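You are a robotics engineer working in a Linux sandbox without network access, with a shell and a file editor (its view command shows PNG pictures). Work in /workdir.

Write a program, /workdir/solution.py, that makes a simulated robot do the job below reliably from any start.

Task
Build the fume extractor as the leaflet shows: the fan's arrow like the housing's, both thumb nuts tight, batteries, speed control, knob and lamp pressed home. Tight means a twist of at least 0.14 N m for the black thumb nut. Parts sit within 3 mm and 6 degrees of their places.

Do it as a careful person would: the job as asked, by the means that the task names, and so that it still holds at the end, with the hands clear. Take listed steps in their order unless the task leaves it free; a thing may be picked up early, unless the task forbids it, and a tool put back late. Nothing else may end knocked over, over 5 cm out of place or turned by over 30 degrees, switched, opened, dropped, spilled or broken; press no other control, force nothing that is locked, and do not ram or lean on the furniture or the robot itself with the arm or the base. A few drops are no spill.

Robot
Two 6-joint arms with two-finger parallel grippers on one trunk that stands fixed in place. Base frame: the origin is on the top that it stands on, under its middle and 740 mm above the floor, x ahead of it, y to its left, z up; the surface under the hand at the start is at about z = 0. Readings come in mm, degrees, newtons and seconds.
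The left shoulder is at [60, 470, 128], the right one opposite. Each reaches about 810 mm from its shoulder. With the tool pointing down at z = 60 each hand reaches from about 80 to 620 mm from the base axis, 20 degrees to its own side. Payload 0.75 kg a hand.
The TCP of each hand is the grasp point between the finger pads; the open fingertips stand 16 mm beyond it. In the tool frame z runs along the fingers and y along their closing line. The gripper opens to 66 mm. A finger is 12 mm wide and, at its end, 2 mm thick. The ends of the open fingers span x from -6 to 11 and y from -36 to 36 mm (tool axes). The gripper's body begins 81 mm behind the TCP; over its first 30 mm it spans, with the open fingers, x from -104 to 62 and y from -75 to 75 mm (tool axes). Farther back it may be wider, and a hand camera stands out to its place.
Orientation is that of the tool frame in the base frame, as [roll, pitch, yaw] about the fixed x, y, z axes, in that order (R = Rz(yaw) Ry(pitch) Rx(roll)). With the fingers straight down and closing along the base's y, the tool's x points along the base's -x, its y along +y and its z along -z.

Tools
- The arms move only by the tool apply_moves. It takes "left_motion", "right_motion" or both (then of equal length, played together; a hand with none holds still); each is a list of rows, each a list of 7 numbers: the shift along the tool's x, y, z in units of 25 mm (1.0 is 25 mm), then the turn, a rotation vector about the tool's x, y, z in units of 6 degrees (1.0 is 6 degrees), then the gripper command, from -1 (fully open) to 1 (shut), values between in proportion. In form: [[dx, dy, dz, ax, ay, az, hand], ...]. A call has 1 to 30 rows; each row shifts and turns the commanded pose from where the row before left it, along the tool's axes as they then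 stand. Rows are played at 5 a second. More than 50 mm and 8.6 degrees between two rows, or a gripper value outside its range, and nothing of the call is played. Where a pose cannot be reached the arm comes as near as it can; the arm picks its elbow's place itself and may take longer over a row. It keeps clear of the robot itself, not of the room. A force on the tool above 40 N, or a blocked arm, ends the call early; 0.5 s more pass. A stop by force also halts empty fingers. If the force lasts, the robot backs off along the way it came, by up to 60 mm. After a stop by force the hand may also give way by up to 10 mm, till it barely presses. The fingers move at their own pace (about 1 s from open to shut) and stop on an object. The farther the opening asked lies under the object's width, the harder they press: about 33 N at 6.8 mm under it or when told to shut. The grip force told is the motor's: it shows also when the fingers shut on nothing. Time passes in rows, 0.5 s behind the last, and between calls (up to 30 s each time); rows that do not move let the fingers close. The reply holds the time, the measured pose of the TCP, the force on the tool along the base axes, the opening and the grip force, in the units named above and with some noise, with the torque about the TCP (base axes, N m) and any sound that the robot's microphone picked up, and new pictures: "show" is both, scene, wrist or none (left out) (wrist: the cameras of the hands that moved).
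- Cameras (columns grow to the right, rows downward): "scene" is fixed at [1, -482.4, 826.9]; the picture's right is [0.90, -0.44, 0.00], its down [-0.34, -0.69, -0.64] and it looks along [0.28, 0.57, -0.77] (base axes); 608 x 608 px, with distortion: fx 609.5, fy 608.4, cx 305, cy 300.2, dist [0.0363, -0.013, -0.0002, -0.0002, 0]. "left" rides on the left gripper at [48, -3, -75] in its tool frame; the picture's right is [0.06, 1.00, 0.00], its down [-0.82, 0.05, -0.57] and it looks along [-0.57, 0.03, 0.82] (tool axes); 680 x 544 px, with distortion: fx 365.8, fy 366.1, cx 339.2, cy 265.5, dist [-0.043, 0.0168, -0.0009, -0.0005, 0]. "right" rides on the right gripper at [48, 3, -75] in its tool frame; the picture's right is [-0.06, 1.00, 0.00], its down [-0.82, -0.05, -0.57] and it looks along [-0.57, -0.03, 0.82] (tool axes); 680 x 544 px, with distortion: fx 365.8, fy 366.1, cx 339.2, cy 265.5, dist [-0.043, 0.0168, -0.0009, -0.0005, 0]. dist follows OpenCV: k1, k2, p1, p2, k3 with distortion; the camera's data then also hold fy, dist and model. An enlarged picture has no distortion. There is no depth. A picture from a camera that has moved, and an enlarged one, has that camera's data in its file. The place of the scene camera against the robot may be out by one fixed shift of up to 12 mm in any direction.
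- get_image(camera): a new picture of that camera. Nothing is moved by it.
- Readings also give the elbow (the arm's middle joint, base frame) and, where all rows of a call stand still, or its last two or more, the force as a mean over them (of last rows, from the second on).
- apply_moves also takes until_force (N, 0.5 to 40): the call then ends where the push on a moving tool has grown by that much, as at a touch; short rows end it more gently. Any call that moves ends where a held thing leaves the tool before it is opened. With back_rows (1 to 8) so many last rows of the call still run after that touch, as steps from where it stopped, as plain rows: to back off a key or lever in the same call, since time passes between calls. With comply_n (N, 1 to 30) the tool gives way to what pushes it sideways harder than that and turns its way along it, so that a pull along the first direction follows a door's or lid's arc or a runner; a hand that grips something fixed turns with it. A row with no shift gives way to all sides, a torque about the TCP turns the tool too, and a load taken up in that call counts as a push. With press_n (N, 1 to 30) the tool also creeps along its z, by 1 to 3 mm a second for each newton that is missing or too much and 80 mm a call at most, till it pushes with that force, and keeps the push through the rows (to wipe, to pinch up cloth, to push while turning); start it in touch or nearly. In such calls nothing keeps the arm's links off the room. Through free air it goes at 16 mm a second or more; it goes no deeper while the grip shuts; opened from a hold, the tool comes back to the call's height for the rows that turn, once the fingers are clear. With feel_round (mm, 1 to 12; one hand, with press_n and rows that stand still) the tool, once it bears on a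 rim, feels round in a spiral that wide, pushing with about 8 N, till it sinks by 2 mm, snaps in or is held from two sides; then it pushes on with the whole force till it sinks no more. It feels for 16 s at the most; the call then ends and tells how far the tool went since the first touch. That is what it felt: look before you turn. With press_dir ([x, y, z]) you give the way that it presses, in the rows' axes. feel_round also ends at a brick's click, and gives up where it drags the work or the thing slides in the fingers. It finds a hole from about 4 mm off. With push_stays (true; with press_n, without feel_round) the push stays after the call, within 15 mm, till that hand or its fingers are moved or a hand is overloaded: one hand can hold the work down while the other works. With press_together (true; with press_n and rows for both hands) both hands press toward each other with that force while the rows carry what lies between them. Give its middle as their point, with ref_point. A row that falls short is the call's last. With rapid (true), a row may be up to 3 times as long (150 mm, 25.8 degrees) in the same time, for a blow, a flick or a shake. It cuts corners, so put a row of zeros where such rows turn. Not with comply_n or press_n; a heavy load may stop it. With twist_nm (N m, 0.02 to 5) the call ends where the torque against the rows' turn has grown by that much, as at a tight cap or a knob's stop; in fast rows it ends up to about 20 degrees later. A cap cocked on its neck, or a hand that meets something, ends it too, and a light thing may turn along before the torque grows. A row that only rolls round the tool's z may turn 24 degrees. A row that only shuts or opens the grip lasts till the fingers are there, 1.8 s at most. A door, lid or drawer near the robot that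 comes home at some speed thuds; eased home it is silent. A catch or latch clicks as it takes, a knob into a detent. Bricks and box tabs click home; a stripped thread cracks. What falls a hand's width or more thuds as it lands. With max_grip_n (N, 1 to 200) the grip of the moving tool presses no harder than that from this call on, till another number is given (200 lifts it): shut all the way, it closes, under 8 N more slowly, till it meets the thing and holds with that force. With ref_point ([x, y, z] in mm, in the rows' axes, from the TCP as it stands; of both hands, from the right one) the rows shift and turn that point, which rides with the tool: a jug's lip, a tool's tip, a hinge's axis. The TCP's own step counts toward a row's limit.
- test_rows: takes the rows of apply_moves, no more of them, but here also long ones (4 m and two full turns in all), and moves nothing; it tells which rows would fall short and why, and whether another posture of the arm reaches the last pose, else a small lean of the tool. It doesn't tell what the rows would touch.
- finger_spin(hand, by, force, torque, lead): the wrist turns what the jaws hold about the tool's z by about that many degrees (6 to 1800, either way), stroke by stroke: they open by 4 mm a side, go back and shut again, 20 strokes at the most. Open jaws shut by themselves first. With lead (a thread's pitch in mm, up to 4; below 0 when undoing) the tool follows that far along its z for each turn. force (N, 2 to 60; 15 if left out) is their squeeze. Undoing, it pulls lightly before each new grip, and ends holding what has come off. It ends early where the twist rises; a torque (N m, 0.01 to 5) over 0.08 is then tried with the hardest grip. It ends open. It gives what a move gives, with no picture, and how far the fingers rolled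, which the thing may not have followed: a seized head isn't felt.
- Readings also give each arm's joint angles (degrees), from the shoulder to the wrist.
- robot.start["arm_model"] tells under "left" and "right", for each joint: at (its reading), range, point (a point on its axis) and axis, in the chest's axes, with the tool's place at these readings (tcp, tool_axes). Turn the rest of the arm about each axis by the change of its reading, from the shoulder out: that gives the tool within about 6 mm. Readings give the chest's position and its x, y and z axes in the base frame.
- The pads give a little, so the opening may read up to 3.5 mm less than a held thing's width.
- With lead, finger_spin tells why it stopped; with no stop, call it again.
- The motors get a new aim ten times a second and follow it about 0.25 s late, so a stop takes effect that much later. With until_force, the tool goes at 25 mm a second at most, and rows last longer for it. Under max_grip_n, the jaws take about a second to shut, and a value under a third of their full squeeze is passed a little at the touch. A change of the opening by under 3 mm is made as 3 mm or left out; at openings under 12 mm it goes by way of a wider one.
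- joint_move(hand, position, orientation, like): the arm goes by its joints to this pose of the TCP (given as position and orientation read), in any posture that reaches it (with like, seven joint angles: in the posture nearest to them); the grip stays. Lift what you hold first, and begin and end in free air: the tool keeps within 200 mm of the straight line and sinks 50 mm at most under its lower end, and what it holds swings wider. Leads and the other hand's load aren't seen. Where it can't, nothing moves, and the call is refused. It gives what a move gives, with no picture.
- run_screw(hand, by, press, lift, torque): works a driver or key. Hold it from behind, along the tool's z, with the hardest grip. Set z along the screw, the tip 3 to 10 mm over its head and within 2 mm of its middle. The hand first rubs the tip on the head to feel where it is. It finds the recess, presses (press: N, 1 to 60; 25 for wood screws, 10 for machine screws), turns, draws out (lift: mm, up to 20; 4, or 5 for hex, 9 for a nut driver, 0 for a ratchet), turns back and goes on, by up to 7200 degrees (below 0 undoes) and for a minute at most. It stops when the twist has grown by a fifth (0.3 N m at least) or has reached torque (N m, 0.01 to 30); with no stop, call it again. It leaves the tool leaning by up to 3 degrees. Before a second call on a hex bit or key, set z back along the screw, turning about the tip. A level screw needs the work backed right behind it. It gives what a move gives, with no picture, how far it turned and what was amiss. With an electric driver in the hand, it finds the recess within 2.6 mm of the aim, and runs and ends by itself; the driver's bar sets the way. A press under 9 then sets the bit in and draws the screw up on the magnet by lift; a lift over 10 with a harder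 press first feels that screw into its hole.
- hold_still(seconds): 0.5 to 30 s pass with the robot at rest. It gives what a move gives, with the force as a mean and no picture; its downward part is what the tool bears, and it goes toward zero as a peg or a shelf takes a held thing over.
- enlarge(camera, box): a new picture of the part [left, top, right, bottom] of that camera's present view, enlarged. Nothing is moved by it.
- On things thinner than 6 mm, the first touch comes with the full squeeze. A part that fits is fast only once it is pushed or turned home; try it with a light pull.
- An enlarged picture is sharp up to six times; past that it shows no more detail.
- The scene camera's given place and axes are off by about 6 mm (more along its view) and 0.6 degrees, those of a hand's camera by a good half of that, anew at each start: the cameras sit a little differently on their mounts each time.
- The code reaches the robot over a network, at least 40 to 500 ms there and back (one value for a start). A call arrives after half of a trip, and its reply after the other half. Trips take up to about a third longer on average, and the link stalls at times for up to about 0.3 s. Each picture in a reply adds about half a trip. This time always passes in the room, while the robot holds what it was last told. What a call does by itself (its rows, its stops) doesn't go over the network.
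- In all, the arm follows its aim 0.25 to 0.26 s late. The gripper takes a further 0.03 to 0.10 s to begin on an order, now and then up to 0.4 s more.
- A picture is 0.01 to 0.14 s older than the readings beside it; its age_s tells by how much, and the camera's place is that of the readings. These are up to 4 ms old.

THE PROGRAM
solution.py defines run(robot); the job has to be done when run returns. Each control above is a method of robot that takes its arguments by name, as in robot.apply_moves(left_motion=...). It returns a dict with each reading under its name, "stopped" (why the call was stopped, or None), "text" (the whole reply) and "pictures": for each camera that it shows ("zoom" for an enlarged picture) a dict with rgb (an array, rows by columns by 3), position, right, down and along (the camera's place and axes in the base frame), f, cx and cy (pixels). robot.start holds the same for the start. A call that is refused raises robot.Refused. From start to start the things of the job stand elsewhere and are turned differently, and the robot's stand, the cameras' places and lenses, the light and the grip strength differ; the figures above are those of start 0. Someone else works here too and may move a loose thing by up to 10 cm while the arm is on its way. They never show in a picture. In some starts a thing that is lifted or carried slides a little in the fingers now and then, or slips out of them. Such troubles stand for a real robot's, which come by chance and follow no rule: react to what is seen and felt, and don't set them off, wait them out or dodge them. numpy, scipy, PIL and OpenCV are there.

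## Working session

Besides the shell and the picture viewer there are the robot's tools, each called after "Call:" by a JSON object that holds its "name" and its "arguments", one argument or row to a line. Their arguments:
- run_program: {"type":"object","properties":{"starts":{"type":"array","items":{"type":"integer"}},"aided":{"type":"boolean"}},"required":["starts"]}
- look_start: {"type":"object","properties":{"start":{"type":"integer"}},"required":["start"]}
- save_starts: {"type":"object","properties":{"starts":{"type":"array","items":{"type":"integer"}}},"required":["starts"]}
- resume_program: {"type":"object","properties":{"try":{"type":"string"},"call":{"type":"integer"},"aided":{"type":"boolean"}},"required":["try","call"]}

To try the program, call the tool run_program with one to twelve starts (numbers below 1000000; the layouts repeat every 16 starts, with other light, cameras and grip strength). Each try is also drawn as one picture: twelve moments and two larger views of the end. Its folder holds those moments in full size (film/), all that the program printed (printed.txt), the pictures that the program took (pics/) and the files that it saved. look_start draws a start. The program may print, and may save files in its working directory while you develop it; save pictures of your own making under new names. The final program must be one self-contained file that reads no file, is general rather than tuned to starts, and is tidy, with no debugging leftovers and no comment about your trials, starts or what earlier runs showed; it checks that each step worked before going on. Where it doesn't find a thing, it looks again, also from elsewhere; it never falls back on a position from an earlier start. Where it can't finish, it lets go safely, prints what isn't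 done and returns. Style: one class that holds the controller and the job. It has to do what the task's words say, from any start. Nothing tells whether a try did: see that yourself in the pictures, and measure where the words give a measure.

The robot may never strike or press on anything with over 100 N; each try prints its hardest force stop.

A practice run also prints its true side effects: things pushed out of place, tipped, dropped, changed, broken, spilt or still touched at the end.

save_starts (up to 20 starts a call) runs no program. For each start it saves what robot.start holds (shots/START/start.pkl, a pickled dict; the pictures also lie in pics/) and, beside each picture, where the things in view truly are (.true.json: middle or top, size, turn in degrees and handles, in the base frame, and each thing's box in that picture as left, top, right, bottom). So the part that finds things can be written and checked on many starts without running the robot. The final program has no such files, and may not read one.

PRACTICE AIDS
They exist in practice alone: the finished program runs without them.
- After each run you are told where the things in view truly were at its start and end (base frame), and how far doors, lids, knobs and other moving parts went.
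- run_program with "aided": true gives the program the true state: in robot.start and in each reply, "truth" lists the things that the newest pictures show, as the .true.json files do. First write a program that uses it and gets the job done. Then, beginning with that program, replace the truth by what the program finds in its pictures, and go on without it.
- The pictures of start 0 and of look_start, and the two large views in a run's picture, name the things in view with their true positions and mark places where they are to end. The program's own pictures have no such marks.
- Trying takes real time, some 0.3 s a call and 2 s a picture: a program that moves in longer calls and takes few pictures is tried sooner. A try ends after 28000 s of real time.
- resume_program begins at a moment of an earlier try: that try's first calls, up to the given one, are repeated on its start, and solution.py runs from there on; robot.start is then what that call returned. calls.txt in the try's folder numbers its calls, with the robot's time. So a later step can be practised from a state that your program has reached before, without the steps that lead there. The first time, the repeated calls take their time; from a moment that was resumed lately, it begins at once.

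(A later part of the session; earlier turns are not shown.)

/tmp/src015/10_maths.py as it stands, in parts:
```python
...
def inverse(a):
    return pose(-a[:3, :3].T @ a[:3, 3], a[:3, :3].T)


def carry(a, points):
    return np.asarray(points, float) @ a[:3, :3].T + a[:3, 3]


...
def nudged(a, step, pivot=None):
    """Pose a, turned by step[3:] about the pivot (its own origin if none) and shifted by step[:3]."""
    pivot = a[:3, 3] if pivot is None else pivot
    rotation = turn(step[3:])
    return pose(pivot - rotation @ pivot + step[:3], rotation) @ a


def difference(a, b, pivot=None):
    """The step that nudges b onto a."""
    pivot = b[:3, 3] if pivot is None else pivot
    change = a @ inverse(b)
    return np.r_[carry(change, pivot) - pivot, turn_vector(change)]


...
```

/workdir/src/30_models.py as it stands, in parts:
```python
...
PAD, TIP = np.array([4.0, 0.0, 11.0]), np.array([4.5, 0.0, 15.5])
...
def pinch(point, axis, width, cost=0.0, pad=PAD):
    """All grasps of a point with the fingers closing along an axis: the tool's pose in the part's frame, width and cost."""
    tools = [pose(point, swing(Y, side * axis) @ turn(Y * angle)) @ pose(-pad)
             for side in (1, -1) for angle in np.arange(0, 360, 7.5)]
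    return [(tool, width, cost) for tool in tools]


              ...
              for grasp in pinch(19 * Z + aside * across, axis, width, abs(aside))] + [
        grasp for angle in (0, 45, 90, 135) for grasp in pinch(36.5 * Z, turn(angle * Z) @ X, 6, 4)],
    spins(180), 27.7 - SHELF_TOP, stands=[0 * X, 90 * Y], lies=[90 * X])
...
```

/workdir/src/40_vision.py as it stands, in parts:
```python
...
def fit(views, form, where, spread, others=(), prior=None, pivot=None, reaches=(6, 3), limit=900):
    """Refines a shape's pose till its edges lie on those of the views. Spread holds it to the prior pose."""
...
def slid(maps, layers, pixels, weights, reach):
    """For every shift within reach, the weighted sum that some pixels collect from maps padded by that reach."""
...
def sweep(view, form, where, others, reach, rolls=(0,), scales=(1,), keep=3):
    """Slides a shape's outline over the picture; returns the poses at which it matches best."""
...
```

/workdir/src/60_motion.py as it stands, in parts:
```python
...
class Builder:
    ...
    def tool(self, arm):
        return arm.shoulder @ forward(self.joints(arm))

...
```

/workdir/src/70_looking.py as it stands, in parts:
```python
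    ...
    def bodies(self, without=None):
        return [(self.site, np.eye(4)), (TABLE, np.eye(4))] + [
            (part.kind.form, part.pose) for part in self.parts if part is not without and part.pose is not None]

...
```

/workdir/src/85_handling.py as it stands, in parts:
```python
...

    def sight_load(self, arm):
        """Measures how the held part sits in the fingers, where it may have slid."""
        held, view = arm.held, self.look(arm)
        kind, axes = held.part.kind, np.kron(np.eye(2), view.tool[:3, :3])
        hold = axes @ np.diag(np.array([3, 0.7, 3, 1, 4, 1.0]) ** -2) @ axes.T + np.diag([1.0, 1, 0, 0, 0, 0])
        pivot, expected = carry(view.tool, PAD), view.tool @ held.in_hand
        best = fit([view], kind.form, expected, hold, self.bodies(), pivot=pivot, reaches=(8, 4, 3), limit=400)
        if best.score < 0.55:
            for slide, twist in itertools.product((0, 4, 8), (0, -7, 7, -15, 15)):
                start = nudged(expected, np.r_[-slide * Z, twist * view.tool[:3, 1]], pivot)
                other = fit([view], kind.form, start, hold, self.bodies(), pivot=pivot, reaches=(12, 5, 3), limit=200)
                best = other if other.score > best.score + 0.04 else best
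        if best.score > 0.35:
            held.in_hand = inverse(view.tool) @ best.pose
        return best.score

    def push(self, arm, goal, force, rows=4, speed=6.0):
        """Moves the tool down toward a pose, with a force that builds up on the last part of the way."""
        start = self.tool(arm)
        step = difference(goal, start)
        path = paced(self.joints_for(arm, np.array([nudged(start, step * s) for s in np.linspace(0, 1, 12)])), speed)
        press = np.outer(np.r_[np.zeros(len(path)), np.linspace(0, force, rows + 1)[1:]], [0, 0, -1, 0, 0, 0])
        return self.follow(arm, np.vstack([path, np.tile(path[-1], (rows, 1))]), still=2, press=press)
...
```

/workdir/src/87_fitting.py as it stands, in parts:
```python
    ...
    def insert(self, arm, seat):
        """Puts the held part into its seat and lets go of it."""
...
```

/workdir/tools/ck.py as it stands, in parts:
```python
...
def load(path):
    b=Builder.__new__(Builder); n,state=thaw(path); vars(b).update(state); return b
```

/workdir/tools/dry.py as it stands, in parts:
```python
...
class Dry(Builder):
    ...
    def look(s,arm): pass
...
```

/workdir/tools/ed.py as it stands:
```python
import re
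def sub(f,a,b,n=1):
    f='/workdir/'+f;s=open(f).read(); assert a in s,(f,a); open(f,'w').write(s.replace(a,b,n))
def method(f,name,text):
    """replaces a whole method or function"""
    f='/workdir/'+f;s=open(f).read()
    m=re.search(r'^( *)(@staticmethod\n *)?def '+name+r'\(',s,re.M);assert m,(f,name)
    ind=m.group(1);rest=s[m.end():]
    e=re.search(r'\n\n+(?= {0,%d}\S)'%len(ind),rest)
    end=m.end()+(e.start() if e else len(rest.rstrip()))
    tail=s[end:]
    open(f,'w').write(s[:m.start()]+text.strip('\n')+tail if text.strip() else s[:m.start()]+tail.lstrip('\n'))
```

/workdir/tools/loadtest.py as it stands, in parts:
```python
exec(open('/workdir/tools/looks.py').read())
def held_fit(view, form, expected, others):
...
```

```bash
cd /workdir && python3 - <<'E'
import sys; sys.path.insert(0,'/workdir/tools')
from ed import *
method('src/85_handling.py','sight_load','''    def sight_load(self, arm):
        """Measures how the held part sits in the fingers, where it may have slid."""
        held, view = arm.held, self.look(arm)
        form, others, axes = held.part.kind.form, self.bodies(), np.kron(np.eye(2), view.tool[:3, :3])
        hold = axes @ np.diag(np.array([3, 0.7, 3, 1, 4, 1.5]) ** -2) @ axes.T + np.diag([1.0, 1, 0, 0, 0, 0])
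        pivot, expected = carry(view.tool, PAD), view.tool @ held.in_hand

        def worth(result):
            slip = difference(result.pose, expected, pivot) / [30, 30, 30, 14, 14, 14]
            return np.sqrt(result.count) * (result.score - 0.3) * np.exp(-np.linalg.norm(slip))

        best = fit([view], form, expected, hold, others, pivot=pivot, reaches=(8, 4, 3), limit=400)
        if best.score < 0.72:
            starts = [nudged(expected, np.r_[-slide * Z, twist * view.tool[:3, 1]], pivot)
                      for slide, twist in itertools.product((-3, 0, 3, 6, 9), (0, -10, 10))]
            starts += sweep(view, form, expected, others, 30, (-3, 0, 3), (0.94, 1, 1.06), 4)
            best = max([best] + [fit([view], form, start, hold, others, expected, pivot, (10, 5, 3), 400)
                                 for start in starts], key=worth)
        if best.score > 0.35:
            held.in_hand = inverse(view.tool) @ best.pose
        return best.score
''')
sub('src/30_models.py','pinch(36.5 * Z','pinch(37.8 * Z')
E
grep -n "def sight_load" -A 26 src/85_handling.py | head -40; cat tools/seg.sh; . tools/seg.sh; seg 017_start6 455 530
```

```text
65:    def sight_load(self, arm):
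66-        """Measures how the held part sits in the fingers, where it may have slid."""
67-        held, view = arm.held, self.look(arm)
68-        form, others, axes = held.part.kind.form, self.bodies(), np.kron(np.eye(2), view.tool[:3, :3])
69-        hold = axes @ np.diag(np.array([3, 0.7, 3, 1, 4, 1.5]) ** -2) @ axes.T + np.diag([1.0, 1, 0, 0, 0, 0])
70-        pivot, expected = carry(view.tool, PAD), view.tool @ held.in_hand
71-
72-        def worth(result):
73-            slip = difference(result.pose, expected, pivot) / [30, 30, 30, 14, 14, 14]
74-            return np.sqrt(result.count) * (result.score - 0.3) * np.exp(-np.linalg.norm(slip))
75-
76-        best = fit([view], form, expected, hold, others, pivot=pivot, reaches=(8, 4, 3), limit=400)
77-        if best.score < 0.72:
78-            starts = [nudged(expected, np.r_[-slide * Z, twist * view.tool[:3, 1]], pivot)
79-                      for slide, twist in itertools.product((-3, 0, 3, 6, 9), (0, -10, 10))]
80-            starts += sweep(view, form, expected, others, 30, (-3, 0, 3), (0.94, 1, 1.06), 4)
81-            best = max([best] + [fit([view], form, start, hold, others, expected, pivot, (10, 5, 3), 400)
82-                                 for start in starts], key=worth)
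83-        if best.score > 0.35:
84-            held.in_hand = inverse(view.tool) @ best.pose
85-        return best.score
86-
87-    def push(self, arm, goal, force, rows=4, speed=6.0):
88-        """Moves the tool down toward a pose, with a force that builds up on the last part of the way."""
89-        start = self.tool(arm)
90-        step = difference(goal, start)
91-        path = paced(self.joints_for(arm, np.array([nudged(start, step * s) for s in np.linspace(0, 1, 12)])), speed)
seg () 
{ 
    awk -v a=$2 -v b=$3 '{n=substr($1,2)+0} n>=a&&n<=b' runs/$1/notes.txt | grep -v "CHECKPOINT\|TEXT stopped" | sed 's/  */ /g;s/array//g' | cut -c1-${4:-150}
}
[455 1099s] stroke to -108.0 False got -111.0 off [-0.05 1.21 0.13] T [-0.15, 0.0, -0.09] F [ 1.5 -3.3 -2.5] w 38.1 0.0
[457 1101s] settle from [-0.05 1.21 0.13 0.09 0.23 0.19] to [-0.28 -0.62 -1.6 0.17 0.05 -0.16]
[458 1103s] opening 0 20.4 moved [-0.49 -0.19 0.04 0.35 0.09 -0.1 ]
[459 1109s] stroke to 108.0 False got 104.5 off [-1.2 -0.77 -1.96] T [0.33, -0.09, 0.09] F [ 7.3 -15.7 2.8] w 20.4 25.2
[460 1110s] opening 38.0 38.1 moved [ 0.2 1.19 -1.48 0.18 0.14 0.1 ]
[461 1117s] stroke to -108.0 False got -110.9 off [1.48 0.48 0.92] T [0.07, 0.09, -0.09] F [ 7.2 -13.9 1.7] w 38.1 0.0
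[463 1119s] settle from [ 1.48 0.48 0.92 0.1 -0.17 0.01] to [-0.67 -0.54 0.82 0.03 0.01 0.11]
[464 1121s] opening 0 20.4 moved [-0.4 -0.5 -0.92 -0.14 -0.01 -0. ]
[465 1132s] stroke to 108.0 False got 104.1 off [-0.58 -0.82 -0.93] T [0.18, 0.19, 0.12] F [ 6.5 -14.5 3.5] w 20.4 24.8
[466 1133s] opening 38.0 38.1 moved [-1.09 1.01 -0.07 0.25 0.27 -0.4 ]
[467 1140s] stroke to -108.0 False got -111.0 off [ 0.53 -0.02 0.51] T [0.17, -0.03, -0.14] F [ 7.3 -15. 1.5] w 38.1 0.1
[467 1140s] settle from [ 0.53 -0.02 0.51 -0.03 -0.06 0.1 ] to [ 0.53 -0.02 0.51 -0.03 -0.06 0.1 ]
[469 1142s] opening 0 20.4 moved [-0.3 0.2 0.01 0.07 0.07 -0. ]
[470 1154s] stroke to 108.0 False got 104.2 off [-2.52 -1.17 0.02] T [0.16, 0.17, 0.11] F [ 7.3 -14.3 3.8] w 20.4 26.3
[471 1155s] opening 38.0 38.1 moved [-0.69 1.9 -0.05 0.47 0.21 -0.2 ]
[472 1164s] stroke to -108.0 False got -110.8 off [ 1.01 -0.71 0.81] T [0.0, 0.02, -0.09] F [ 5.7 -13.9 1. ] w 38.1 0.0
[474 1166s] settle from [ 1.01 -0.71 0.81 -0.03 -0.05 -0.1 ] to [ 0.21 -0.93 1.02 0.03 0.01 0.02]
[475 1168s] opening 0 20.4 moved [-0.39 0.79 -0.81 -0.13 -0.16 0.19]
[476 1178s] stroke to 108.0 False got 104.5 off [-1.34 -0.96 -0.47] T [-0.15, -0.26, 0.12] F [ 3. -7.9 0.5] w 20.4 25.9
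[477 1180s] opening 38.0 38.1 moved [-0.89 0.41 0.02 0.18 0.14 -0.1 ]
[478 1186s] stroke to -108.0 False got -111.1 off [ 0.65 0.33 -0.27] T [0.12, -0.06, -0.08] F [ 7.4 -14.2 1.4] w 38.1 0.0
[478 1186s] settle from [ 0.65 0.33 -0.27 0.18 -0.12 0.1 ] to [ 0.65 0.33 -0.27 0.18 -0.12 0.1 ]
[480 1189s] opening 0 20.4 moved [-0.2 0.2 0.01 0.07 0.07 -0. ]
[481 1192s] STOP apply_moves stopped in row 6 (left hand): the torque grew by the amount asked; the commanded pose is now the measured one
[481 1192s] stroke to 108.0 True got -73.8 off [ 1.47 -0.56 -0.39] T [0.12, 0.14, -0.27] F [ 4.2 -7. 4.4] w 20.4 25.4
[483 1195s] opening 38.0 38.1 moved [ 0.2 0.1 0. 0.02 -0.1 -0. ]
[484 1198s] stroke to -108.0 False got -110.8 off [-0.79 -0.81 0.1 ] T [0.04, 0.14, -0.12] F [ 7.6 -13.8 1.2] w 38.1 0.1
[487 1201s] settle from [-0.79 -0.81 0.1 -0.25 0.01 -0.19] to [ 0.76 0.33 -0.28 0.1 -0.03 0.11]
[488 1202s] opening 0 20.4 moved [-0.49 0.09 0.08 -0.2 -0.23 -0. ]
[489 1208s] stroke to -78.0 False got -81.1 off [ 0.02 -0.49 -0.82] T [0.28, 0.09, 0.21] F [-1.3 -1.2 7.1] w 20.7 28.4
[490 1210s] opening 38.0 37.7 moved [ 0.2 0.49 -2.96 0.38 0.14 -0.51]
[491 1212s] stroke to -108.0 False got -110.9 off [-0.56 -0.44 0.1 ] T [0.11, 0.03, -0.09] F [ 7.5 -14.1 1.4] w 37.7 0.1
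[491 1212s] settle from [-0.56 -0.44 0.1 -0.17 -0.33 -0.18] to [-0.56 -0.44 0.1 -0.17 -0.33 -0.18]
[493 1215s] opening 0 20.7 moved [ 0. 0. 0.1 0. -0. 0. ]
[494 1216s] STOP apply_moves stopped in row 3 (left hand): the torque grew by the amount asked; the commanded pose is now the measured one
[494 1216s] stroke to 108.0 True got -99.0 off [ 0.61 0.18 -0.29] T [0.2, 0.16, -0.22] F [ 5.4 -9.5 5.8] w 20.4 24.5
[496 1218s] opening 38.0 38.1 moved [ 0. 0. 0.1 0. -0. 0. ]
[497 1220s] stroke to -108.0 False got -110.8 off [-0.13 -0.61 0.91] T [0.03, 0.1, -0.1] F [ 7.5 -13.7 1.3] w 38.1 0.0
[497 1220s] settle from [-0.13 -0.61 0.91 -0.11 -0.11 -0.18] to [-0.13 -0.61 0.91 -0.11 -0.11 -0.18]
[499 1222s] opening 0 20.7 moved [-0.2 0.2 0.1 -0. -0. -0. ]
[500 1228s] stroke to -78.0 False got -81.0 off [ 0.01 -0.75 -0.21] T [0.25, 0.08, 0.23] F [ 0. -1.2 7.6] w 20.7 26.6
[501 1229s] opening 38.0 38.1 moved [ 0.3 0.69 -3.56 0.41 0.04 -0.21]
[502 1232s] stroke to -108.0 False got -110.7 off [ 0.19 -0.09 0.11] T [0.09, 0.13, -0.12] F [ 9.1 -13.9 0.8] w 37.7 0.1
[502 1232s] settle from [ 0.19 -0.09 0.11 -0.04 -0.17 -0.28] to [ 0.19 -0.09 0.11 -0.04 -0.17 -0.28]
[504 1234s] opening 0 20.7 moved [ 0. 0.3 -0.2 0. 0. -0. ]
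[505 1236s] STOP apply_moves stopped in row 3 (left hand): the torque grew by the amount asked; the commanded pose is now the measured one
[505 1236s] stroke to 108.0 True got -97.0 off [ 0.27 -0.26 -0.67] T [-0.09, -0.12, -0.22] F [-0.4 0.9 0. ] w 20.4 23.4
[507 1238s] opening 38.0 38.5 moved [ 0. 0. 0.1 0. -0. 0. ]
[508 1240s] stroke to -108.0 False got -110.8 off [0.15 0.04 0.23] T [0.05, -0.02, -0.13] F [ 5.9 -11.4 0.4] w 38.5 0.0
[508 1240s] settle from [ 0.15 0.04 0.23 0.1 -0.02 -0.18] to [ 0.15 0.04 0.23 0.1 -0.02 -0.18]
[510 1242s] opening 0 20.7 moved [-0. -0.1 0.28 -0.14 -0.01 -0. ]
[511 1248s] stroke to -78.0 False got -81.1 off [ 0.37 -0.64 -0.61] T [-0.02, -0.12, 0.24] F [-6. 10.9 0.9] w 20.7 27.2
[512 1250s] opening 38.0 38.1 moved [ 0.2 0.29 -3.17 0.32 0.01 -0.31]
[513 1252s] stroke to -108.0 False got -110.9 off [-0.38 -0.08 0.02] T [0.09, 0.11, -0.09] F [ 7.5 -14.2 1.6] w 37.7 0.0
[515 1255s] TROUBLE in advance Trouble('the thumb nut is not tight') ['advance', 'tighten']
[515 1255s] BACK OFF
[517 1258s] opening 45.7 45.9 moved [ 0.1 -0.2 -0. -0. -0. 0. ]
[520 1263s] look l 0.74 [ 1.2 1.01 0.12 0.02 0.11 -0.03] H [0.32 0.76 0.14]
[522 1268s] look l 0.88 [ 0.08 -0.3 0.37 -0.09 0.03 0.01] H [0.41 0.68 0.04]
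[524 1274s] look l 0.68 [ 1.36 1.22 0.39 -0.1 -0.06 -0.12] H [0.37 0.62 0.07]
[524 1274s] GAUGE thumb nut 0.6 q0.81 [-0.06 0.16 0.57 0.03 -0.36 0.01]
[527 1282s] look l 0.74 [ 1.72 1.13 0.98 -0.15 0.25 0.04] H [0.34 0.85 0.25]
[528 1284s] settle from [ 0.1 0.72 8.53 -0.07 -0.2 -0.25] to [-0.5 0.27 0.17 0.06 0.23 -0.12]
[529 1286s] settle from [-0.65 0.35 -1.22 0.04 0.24 0.12] to [-0.65 0.35 -1.22 0.04 0.24 0.12]
[530 1287s] opening 0 20.7 moved [ 0.8 -0.11 -1.67 0.29 -0.13 0.1 ]
```

```bash
cd /workdir && . tools/seg.sh; seg 017_start10 455 530; echo; seg 017_start2 30 46
```

```text
[455 928s] push 2.0 miss [-1.57 -2.39 6.53 0.72 -0.16 0. ] F [-5.2 -9.7 -3.1]
[456 928s] look r 0.84 [ 0.08 0.21 -0.05 0.05 -0.06 -0.01] H [ 0.29 -0.13 -0.18]
[456 928s] load 0.74 change [ 0.02 -0.01 -0.05 0.01 0.25 -0. ] total [ 0.54 0.47 0.4 0.19 0.25 -0.01] w 20.1
[458 931s] look r 0.82 [-0.27 -0.29 -0.24 -0.06 -0.02 0.01] H [ 0.28 -0.14 -0.19]
[458 931s] load 0.78 change [-0.06 0.03 0.16 0.02 -0.19 0. ] total [ 0.48 0.5 0.56 0.21 0.06 -0. ] w 20.1
[464 937s] settle from [-1.84 -4.07 -2.49 -0.51 0.29 0.08] to [ 0.17 -0.66 -4.24 -0.21 0.07 -0.42]
[465 939s] push 2.0 miss [-0.1 -0.77 5.84 0.8 -0.53 -0.1 ] F [ 8.5 16.7 8.3]
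[466 940s] look r 0.82 [ 0.37 -0.1 -0.4 0.1 -0.04 0.01] H [ 0.3 -0.14 -0.19]
[466 940s] load 0.78 change [ 0.01 -0.06 -0.03 -0. 0.08 -0. ] total [ 0.49 0.44 0.53 0.21 0.14 -0. ] w 20.1
[468 942s] look r 0.85 [-0.05 -0.13 -0.1 0.06 0.05 -0.03] H [ 0.31 -0.16 -0.2 ]
[468 942s] load 0.79 change [-0.02 -0.02 -0.01 0.03 0.19 -0. ] total [ 0.46 0.42 0.52 0.23 0.33 -0.01] w 20.1
[474 948s] settle from [-2.93 -3.13 -2.55 -1.12 0.43 0.11] to [-1.17 -0.18 -4.44 -0.15 0.25 0.06]
[475 950s] push 2.0 miss [-1.35 -0.4 5.76 0.93 -0.23 0.1 ] F [ 7.7 19.3 8.7]
[476 951s] look r 0.86 [ 0.15 0.1 -0.57 0.05 0.02 -0.05] H [ 0.31 -0.11 -0.17]
[476 951s] load 0.79 change [ 0.02 -0.03 -0.02 0.02 0.04 -0. ] total [ 0.49 0.4 0.5 0.25 0.37 -0.01] w 20.1
[478 954s] look r 0.85 [-0.12 0.18 -0.16 0.1 0.02 0.06] H [ 0.31 -0.11 -0.18]
[478 954s] load 0.78 change [-0.06 -0.02 0.14 0.01 -0.16 0. ] total [ 0.43 0.37 0.64 0.26 0.21 -0.01] w 20.1
[484 960s] settle from [-2.82 -4.7 -2.71 -0.77 0.5 -0.15] to [-2.03 -4.13 -2.86 -0.92 0.64 -0.13]
[485 963s] push 2.0 miss [-2.46 -5.4 7.44 0.13 -0.09 0.08] F [-2.1 -7.1 0.6]
[486 963s] look r 0.86 [ 0.03 0.17 -0.23 -0.01 -0.05 0.05] H [ 0.3 -0.12 -0.19]
[486 963s] load 0.80 change [-0.03 0.12 0.05 0.02 -0.61 0. ] total [ 0.39 0.49 0.69 0.28 -0.4 -0. ] w 20.1
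[488 966s] look r 0.83 [ 0.2 -0.14 -0.14 0.02 0.05 0. ] H [ 0.32 -0.11 -0.18]
[488 966s] load 0.75 change [-0.04 -0.02 0.07 -0.05 0.03 -0. ] total [ 0.35 0.47 0.76 0.24 -0.38 -0. ] w 20.1
[494 972s] settle from [-2.86 -3.87 -2.97 -0.98 0.4 0.14] to [-0.17 -0.04 -4.04 -0.02 0.2 -0.19]
[495 974s] push 2.0 miss [-0.51 -0.52 6.52 0.64 -0.36 -0.03] F [ 8. 18.3 7.6]
[496 975s] look r 0.85 [ 0.1 0.09 -0.48 0.09 -0. 0.02] H [ 0.34 -0.1 -0.19]
[496 975s] load 0.77 change [ 0.08 -0. -0.2 -0.03 0.29 -0. ] total [ 0.43 0.47 0.56 0.21 -0.09 -0. ] w 20.1
[498 978s] look r 0.84 [ 0.34 0.12 0. 0.01 0.03 -0.06] H [ 0.3 -0.09 -0.18]
[498 978s] load 0.76 change [-0.1 0.01 0.16 -0.02 -0.45 0. ] total [ 0.33 0.48 0.72 0.19 -0.54 -0. ] w 20.1
[504 984s] settle from [-2.6 -2.82 -3.13 -0.21 0.08 0.36] to [-1.48 -2.33 -3.31 -0.73 0.41 -0.04]
[505 986s] push 2.0 miss [-1.64 -2.37 6.59 0.6 -0.25 0.25] F [ 4.9 12.2 6.1]
[506 987s] look r 0.85 [ 0.2 0. -0.3 0.04 0.04 0.02] H [ 0.28 -0.07 -0.17]
[506 987s] load 0.76 change [ 0.04 0.01 -0.01 0.02 -0.22 0. ] total [ 0.36 0.49 0.71 0.21 -0.76 -0. ] w 20.1
[506 987s] TROUBLE in advance Trouble('the thumb nut does not go into its seat') ['advance', 'carry_out', 'insert', 'enter']
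[506 987s] BACK OFF
[511 997s] look r 0.80 [-0.36 0.58 -0.09 -0.03 0.14 0.13] H [ 0.28 -0.07 -0.17]
[511 997s] load 0.80 change [-0.01 0.01 0.19 -0. -1.49 -0. ] total [ 0.33 0.51 0.9 0.2 -2.25 0. ] w 20.1
[514 1000s] settle from [-2.55 -1.06 -2.58 -0.24 1. 0.2 ] to [ 0.9 0.12 1.04 0.07 -0.12 0.49]
[515 1002s] push 1.5 miss [-0.96 -0.61 0.05 -0.26 0.25 0.18] F [-2.1 -3.2 15.6]
[517 1005s] opening 37.4 36.9 moved [ 0.2 -0.1 0.1 0. -0. 0. ]
[518 1007s] PLAN thumb nut right w 21.4 tilt 4 -> 4 seat cost 13
[520 1009s] look r 0.81 [ 0.17 0.2 -0.46 -0.02 0.05 -0.02] H [ 0.36 -0.05 -0.1 ]
[520 1009s] part thumb nut [ -13.08 -374.16 14.22] axis [ 0.01 -0. 1. ]
[522 1012s] look r 0.82 [-0.15 0.27 -0.31 0.02 0.03 0.03] H [ 0.36 -0.05 -0.1 ]
[522 1012s] part thumb nut [ -13.32 -374.17 14.22] axis [ 0.01 -0. 1. ]
[526 1016s] settle from [-1.88 -1.67 -2.65 -0.5 0.56 0.17] to [ 0.13 0.35 0.38 -0.01 0.02 0.05]
[528 1019s] settle from [-0.45 -0.51 -1.12 -0.23 0.31 0.3 ] to [ 0.18 -0.19 -0.35 -0.06 0.07 -0.01]
[529 1020s] opening 0 20.1 moved [-0.12 -0.1 0.88 -0.02 -0.09 0.01]

[30 68s] look l 0.75 [ 1.41 0.78 -0.04 -0.04 -0.04 -0.01] H [-0.3 -0. 0.03]
[32 74s] look l 0.63 [-0.19 -0.61 -0.02 0.02 0.06 0.1 ] H [-0.27 -0.06 -0.03]
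[34 77s] look l 0.64 [-0.82 0.28 -0.59 -0.17 -0.16 0.06] H [-0.27 -0.06 -0.03]
[36 81s] look l 0.67 [-0.43 0.45 0.65 -0.05 -0.05 -0.12] H [-0.25 -0.07 0. ]
[38 87s] look l 0.67 [ 0.05 -0.11 -0.04 -0.08 0.06 -0.01] H [-0.27 -0.05 0. ]
[38 87s] at hint fleece filter
[38 87s] at hint pleated filter
[38 87s] at hint carbon filter
[38 87s] at hint grille
[38 87s] at hint grille
[38 87s] have fan (([-168.1, 112.6, 40. ]), ([-0., 0., 1.]))
[38 87s] have fleece filter (([-55.1, 309.9, 58.4]), ([-0., 0., 1.]))
[38 87s] have pleated filter (([-55.1, 262. , 58. ]), ([-0. , -0.01, 1. ]))
[38 87s] have carbon filter (([-55.2, 210.3, 58.4]), ([-0. , -0.01, 1. ]))
[38 87s] have grille (([-55.1, 355. , 58.3]), ([0.01, 0. , 1. ]))
[38 87s] have grille (([ 60.1, 355.2, 57.9]), ([ 0., -0., 1.]))
[38 87s] have lid (([ 69.8, 234.8, 30. ]), ([ 0., -0., 1.]))
[38 87s] have thumb nut (([ 88.2, -317.3, 14.1]), ([-0., 0., 1.]))
[38 87s] have thumb nut (([ -64.1, -207.9, 14.1]), ([-0., 0., 1.]))
[38 87s] have battery (([ 33.8, -268.4, 18. ]), ([0.89, 0.45, 0. ]))
[38 87s] have battery (([105.6, 40.3, 18. ]), ([ 0.63, -0.77, -0. ]))
[38 87s] have speed control (([ 98.2, -253.5, 21. ]), ([-1. , -0.04, 0. ]))
[38 87s] have lamp (([-125.4, -139.8, 15.9]), ([ 0.6 , -0.8 , 0.04]))
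[38 87s] have knob (([ 157.3, -138. , 9.7]), ([1. , 0.05, 0.06]))
[38 87s] PLAN battery left w 38 tilt 0 -> 0 [-317.5 215.31 10. ] cost 100
[41 124s] look l 0.47 [ 0.24 0.48 -0.06 -0.06 -0.11 -0.05] H [-0.27 -0.05 0. ]
[41 124s] part battery [105.56 40.91 18.64] axis [ 0.64 -0.77 -0.04]
[41 124s] TROUBLE in pick Trouble('a straight move is out of reach') ['pick', 'glide']
[41 124s] BACK OFF
[43 127s] opening 67.9 66.1 moved [-0.49 0.8 0.39 0.15 0.13 0. ]
[44 129s] PLAN battery left w 38 tilt 3 -> 0 [-317.5 215.31 10. ] cost 85
```

```bash
cd /workdir && . tools/seg.sh; seg 017_start10 395 455 190; seg 017_start10 530 560 190;  seg 017_start6 527 560; python3 - <<'E'
import pickle
L=pickle.load(open('/workdir/runs/017_start10/log.pkl','rb'))
for n in range(456,470):
    name,k,r=L[n-1]; print(n,name,len(k.get('right_motion',[])),r['right_position'],r['right_joint angles'],[l for l in r['text'].split('\n') if 'reach' in l or 'short' in l])
E
```

```text
[395 843s] STOP apply_moves stopped in row 13 (left hand): the torque grew by the amount asked; the commanded pose is now the measured one
[395 843s] stroke to -78.0 True got -83.5 off [ 0.75 0.41 -1.45] T [-0.1, -0.14, -0.17] F [-6.4 9.3 0.2] w 20.4 23.6
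[397 845s] opening 38.0 38.4 moved [ 0.29 -0.6 -2.01 -0.09 -0.05 0.09]
[400 850s] look l 0.91 [-0.39 0.74 -0.26 0.14 -0.02 -0.02] H [-0.25 0.26 0.04]
[402 854s] look l 0.74 [-0.93 0.64 -1.34 0.01 0. 0.2 ] H [-0.07 0.35 -0. ]
[402 854s] GAUGE thumb nut -0.0 q0.85 [ 0.63 0.57 -0.04 0.09 -0.14 -0.01]
[402 854s] PLAN thumb nut right w 21.4 tilt 0 -> 0 seat cost 10
[406 866s] look r 0.69 [-0.38 -0.12 -0.89 0.18 0.08 0.13] H [0.2 0.39 0.2 ]
[406 866s] part thumb nut [ -10.02 -372.57 14.45] axis [ 0. -0. 1.]
[408 870s] look r 0.79 [ 0.12 -0.41 -0.34 0.1 0.12 -0.03] H [0.2 0.39 0.2 ]
[408 870s] part thumb nut [ -10.11 -372.81 14.52] axis [ 0. -0. 1.]
[411 873s] settle from [-0.66 -1.06 -0.72 -0.2 0.2 0.08] to [ 0.79 -0.14 0.86 0.03 -0.08 0.11]
[412 874s] settle from [-0.05 -0.23 0.14 -0.03 0.09 -0.11] to [-0.05 -0.23 0.14 -0.03 0.09 -0.11]
[413 876s] opening 0 20.1 moved [ 0.14 0.4 -0.39 0.2 -0.05 -0.01]
[417 884s] look r 0.81 [-0.23 -1.03 0.05 0.22 -0.06 0.04] H [0.25 0.15 0.01]
[417 884s] load 0.79 change [ 0.22 0.41 0.32 0.02 1.07 -0. ] total [ 0.22 0.41 0.32 0.02 1.07 -0. ] w 20.1
[419 886s] look r 0.82 [-0.07 -0.38 0.11 0.14 -0.06 -0.02] H [ 0.26 0.05 -0.07]
[419 886s] load 0.79 change [ 0.04 0.11 0.29 0.01 -0.24 -0. ] total [ 0.26 0.52 0.61 0.02 0.83 -0. ] w 20.1
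[425 892s] settle from [-1.23 -2.27 -2.46 0.36 -0.04 0.13] to [-0.46 -0.67 -2.56 -0.23 0.23 -0.11]
[426 894s] push 2.0 miss [-0.39 -0.21 3.66 0.66 -0.34 0.31] F [ 5.6 11.6 4.7]
[427 895s] look r 0.81 [-0.03 -0.51 -0.15 0.12 -0.08 -0.03] H [ 0.26 -0.02 -0.12]
[427 895s] load 0.79 change [ 0.04 -0.05 -0. 0.03 0.25 -0. ] total [ 0.31 0.47 0.61 0.05 1.09 -0. ] w 20.1
[429 898s] look r 0.83 [ 0.26 -0.32 -0.16 0.05 -0.02 -0.07] H [ 0.27 -0.08 -0.16]
[429 898s] load 0.81 change [-0.01 0.01 0.26 0.04 -0.69 0. ] total [ 0.29 0.48 0.87 0.09 0.39 -0. ] w 20.1
[435 904s] settle from [-1.07 -1.16 -2.24 0.37 -0.18 0.04] to [-0.43 -1.76 -2.59 -0.61 0.13 0.05]
[436 906s] push 2.0 miss [-0.76 -0.79 5.36 0.79 -0.35 -0.04] F [ 6.3 15.8 7.1]
[437 907s] look r 0.82 [ 0.24 0.03 -0.17 0.17 -0.07 -0.08] H [ 0.27 -0.08 -0.16]
[437 907s] load 0.77 change [ 0.06 -0. -0.21 -0.02 0.43 -0. ] total [ 0.36 0.47 0.66 0.07 0.82 -0. ] w 20.1
[439 909s] look r 0.85 [-0.26 -0.23 0.03 0.04 0.03 0.06] H [ 0.29 -0.13 -0.2 ]
[439 909s] load 0.76 change [ 0.09 0.06 -0.07 -0.01 -0.05 -0. ] total [ 0.45 0.53 0.59 0.06 0.77 -0. ] w 20.1
[444 914s] settle from [-1.49 -2.19 -2.63 -0.61 0.45 0.04] to [-0.43 -0.16 -0.5 -0.07 0.08 -0.05]
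[445 916s] push 2.0 miss [-1.22 -1.58 6.72 0.92 -0.43 0.22] F [0.6 2.7 4.8]
[446 917s] look r 0.84 [-0.04 0.07 0.01 0.15 -0.02 -0.02] H [ 0.29 -0.13 -0.18]
[446 917s] load 0.77 change [ 0.1 -0.04 -0.22 0.06 -0.58 -0. ] total [ 0.54 0.49 0.38 0.12 0.18 -0.01] w 20.1
[448 920s] look r 0.85 [ 0.28 -0.38 -0.29 -0. 0.01 -0.06] H [ 0.29 -0.13 -0.18]
[448 920s] load 0.78 change [-0.02 -0.01 0.06 0.06 -0.18 0. ] total [ 0.52 0.48 0.44 0.18 0.01 -0. ] w 20.1
[454 926s] settle from [-0.56 -3.23 -2.14 -0.45 0.17 -0. ] to [-1.46 -2.21 -2.8 -0.5 0.28 -0.02]
[455 928s] push 2.0 miss [-1.57 -2.39 6.53 0.72 -0.16 0. ] F [-5.2 -9.7 -3.1]
[533 1028s] look r 0.90 [ 0.41 0.62 0.66 -0.07 -0.03 -0.01] H [ 0.36 -0.05 -0.1 ]
[533 1028s] load 0.81 change [-0.34 0.06 0.73 -0.05 -0.14 -0. ] total [-0.34 0.06 0.73 -0.05 -0.14 -0. ] w 20.1
[535 1032s] look r 0.89 [ 0.24 0.42 0.59 -0.03 0. 0.08] H [ 0.36 -0.05 -0.1 ]
[535 1032s] load 0.80 change [-0.11 -0.02 0.19 0.03 -0.46 0. ] total [-0.45 0.03 0.92 -0.02 -0.6 -0. ] w 20.1
[541 1038s] settle from [-3.91 -1.49 -1.81 0.1 0.57 0.19] to [-1.19 -3.21 -1.57 -0.51 0.16 -0.03]
[542 1040s] push 2.0 miss [-0.96 -2.74 8.34 0.56 -0.19 -0.28] F [ 2.6 4.5 20.5]
[543 1041s] look r 0.83 [ 0.39 0.9 0.06 -0.06 -0.11 0.04] H [ 0.36 -0.05 -0.1 ]
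[543 1041s] load 0.76 change [ 0.15 0.14 -0.36 -0.04 0.58 -0.01] total [-0.29 0.17 0.57 -0.06 -0.02 -0.01] w 20.1
[545 1043s] look r 0.83 [-0.58 0.77 -0.56 -0.06 0.05 -0.21] H [ 0.36 -0.05 -0.1 ]
[545 1043s] load 0.72 change [-0.07 0.2 -0.03 0.05 -0.59 0. ] total [-0.37 0.37 0.54 -0.01 -0.6 -0.01] w 20.1
[551 1050s] settle from [-0.94 -2.13 -7.91 -0.86 0.98 -0.07] to [-0.36 -1.09 -3.24 -0.31 0.13 0.04]
[552 1052s] push 2.0 miss [-0.89 -1.64 0.55 0.17 -0.13 -0.25] F [ 3.7 9.5 -1.4]
[553 1052s] look r 0.81 [-0.27 1. -0.97 0.03 -0.01 -0.15] H [ 0.36 -0.05 -0.1 ]
[553 1052s] load 0.67 change [ 0.23 -0.12 -0.53 0.04 -0.53 0. ] total [-0.15 0.26 0.01 0.03 -1.14 -0. ] w 20.1
[555 1055s] opening 37.4 36.9 moved [-1.04 -1.59 -3.14 -0.63 0.32 0.01]
[557 1058s] look r 0.78 [-0.41 0.77 -1.17 0.01 0.02 -0.13] H [ 0.29 -0.06 -0.01]
[560 1064s] look r 0.71 [ 1.63 2.14 -0.36 -0.22 0.2 -0.13] H [0.18 0.4 0.49]
[527 1282s] look l 0.74 [ 1.72 1.13 0.98 -0.15 0.25 0.04] H [0.34 0.85 0.25]
[528 1284s] settle from [ 0.1 0.72 8.53 -0.07 -0.2 -0.25] to [-0.5 0.27 0.17 0.06 0.23 -0.12]
[529 1286s] settle from [-0.65 0.35 -1.22 0.04 0.24 0.12] to [-0.65 0.35 -1.22 0.04 0.24 0.12]
[530 1287s] opening 0 20.7 moved [ 0.8 -0.11 -1.67 0.29 -0.13 0.1 ]
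[531 1289s] STOP apply_moves stopped in row 3 (left hand): the torque grew by the amount asked; the commanded pose is now the measured one
[531 1289s] stroke to 108.0 True got -94.8 off [ 3.04 2.19 -2.83] T [-0.05, 0.08, -0.26] F [ 5.9 -7.5 5.9] w 20.4 23.4
[533 1291s] opening 38.0 38.1 moved [ 0. 0.1 0.1 -0. -0.01 0.2 ]
[534 1293s] stroke to -108.0 False got -111.0 off [0.85 0.76 0.42] T [-0.01, 0.02, -0.13] F [ 7.9 -13. 1. ] w 38.1 0.1
[539 1298s] settle from [ 0.85 0.76 0.42 -0.08 0.08 0.13] to [-0.24 -0.43 0.62 -0.08 0.08 -0.07]
[540 1300s] opening 0 20.7 moved [-0.1 1.09 0.47 -0.28 -0.16 0.1 ]
[541 1306s] stroke to -78.0 False got -81.2 off [-0.86 -0.08 0.03] T [0.18, -0.01, 0.23] F [-3.3 1.7 6.5] w 20.7 26.2
[542 1307s] opening 38.0 37.7 moved [ 2.08 -0.52 -1.63 -0.25 -0.18 -0.11]
[543 1310s] stroke to -108.0 False got -110.7 off [-0.36 1.12 1.22] T [0.0, -0.07, -0.12] F [ 4.4 -8.2 -0.6] w 37.7 0.0
[545 1312s] settle from [-0.36 1.12 1.22 -0.15 -0.11 -0.37] to [ 0.09 -0.48 -0.22 -0.22 -0.07 -0.17]
[546 1313s] opening 0 20.7 moved [-0.39 0.51 -0.05 0.48 0.23 0.3 ]
[547 1315s] STOP apply_moves stopped in row 3 (left hand): the torque grew by the amount asked; the commanded pose is now the measured one
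[547 1315s] stroke to 108.0 True got -95.5 off [ 1.41 0.88 -0.25] T [0.16, 0.21, -0.26] F [ 5.2 -8.8 5.7] w 20.4 24.0
[549 1318s] opening 38.0 38.1 moved [ 0.1 0.1 0.09 -0.08 -0.06 0.2 ]
[550 1319s] stroke to -108.0 False got -111.2 off [-0.33 -0.1 0.93] T [-0.14, 0.01, -0.11] F [ 5.2 -7.7 -0.8] w 38.1 0.1
[550 1319s] settle from [-0.33 -0.1 0.93 0.06 0.08 0.13] to [-0.33 -0.1 0.93 0.06 0.08 0.13]
[552 1322s] opening 0 20.7 moved [-0.1 0. 0.2 -0. -0. 0. ]
[553 1329s] stroke to -78.0 False got -81.6 off [0.88 0.53 0.3 ] T [-0.21, 0.08, 0.28] F [-5.1 7.1 3.3] w 20.7 26.6
[554 1330s] opening 38.0 37.7 moved [ 1.4 0.38 -2.95 0.48 -0.14 -0.4 ]
[555 1333s] stroke to -108.0 False got -111.4 off [-0.16 0.47 0.92] T [0.06, 0.12, -0.1] F [ 7.6 -14. 1.2] w 37.7 0.2
[555 1333s] settle from [-0.16 0.47 0.92 -0. -0.14 0.23] to [-0.16 0.47 0.92 -0. -0.14 0.23]
[557 1335s] opening 0 20.7 moved [ 0.1 -0.1 0.19 -0.07 -0.08 0. ]
[558 1337s] STOP apply_moves stopped in row 3 (left hand): the torque grew by the amount asked; the commanded pose is now the measured one
[558 1337s] stroke to 108.0 True got -93.8 off [-0.36 0.11 0.46] T [-0.02, 0.11, -0.22] F [ 5.3 -8.6 4.8] w 20.4 23.4
[560 1339s] opening 38.0 38.5 moved [ 0. 0. 0.1 -0. -0.01 0.2 ]
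456 apply_moves 1 [288.4, 31.0, 144.2] [66.6, 42.4, 0.0, 40.9, -3.2, 94.9, 9.1] []
457 apply_moves 2 [287.1, 28.6, 145.3] [66.7, 43.1, 0.0, 39.6, -3.2, 96.8, 9.1] []
458 apply_moves 1 [287.0, 28.6, 145.3] [66.7, 43.1, 0.0, 39.5, -3.2, 96.9, 9.1] []
459 apply_moves 1 [287.0, 29.1, 145.3] [66.7, 43.5, 0.0, 38.8, -3.2, 97.4, 9.1] []
460 apply_moves 1 [286.8, 29.1, 145.3] [66.7, 43.9, 0.0, 38.1, -3.2, 98.0, 9.3] []
461 apply_moves 1 [288.0, 31.3, 145.0] [66.7, 44.0, 0.0, 38.0, -3.2, 97.4, 9.1] []
462 apply_moves 1 [288.1, 31.3, 145.0] [66.8, 44.0, 0.0, 38.0, -3.4, 97.4, 9.1] []
463 apply_moves 1 [288.4, 31.5, 144.5] [66.7, 44.0, 0.0, 38.1, -3.3, 97.2, 9.2] []
464 apply_moves 1 [288.9, 31.9, 143.6] [66.7, 44.0, 0.0, 38.2, -3.3, 96.9, 9.6] []
465 apply_moves 7 [288.7, 31.6, 143.6] [66.8, 42.2, 0.0, 41.5, -3.5, 94.2, 9.4] []
466 apply_moves 1 [288.7, 31.6, 143.6] [66.8, 42.2, 0.0, 41.5, -3.5, 94.2, 9.4] []
467 apply_moves 2 [287.5, 29.4, 145.3] [66.7, 44.0, 0.0, 38.0, -3.4, 97.9, 9.1] []
468 apply_moves 1 [287.6, 29.4, 145.3] [66.7, 44.0, 0.0, 37.9, -3.4, 98.0, 9.1] []
469 apply_moves 1 [289.4, 32.2, 151.4] [66.6, 43.4, 0.0, 37.9, -3.2, 97.0, 9.0] []
```

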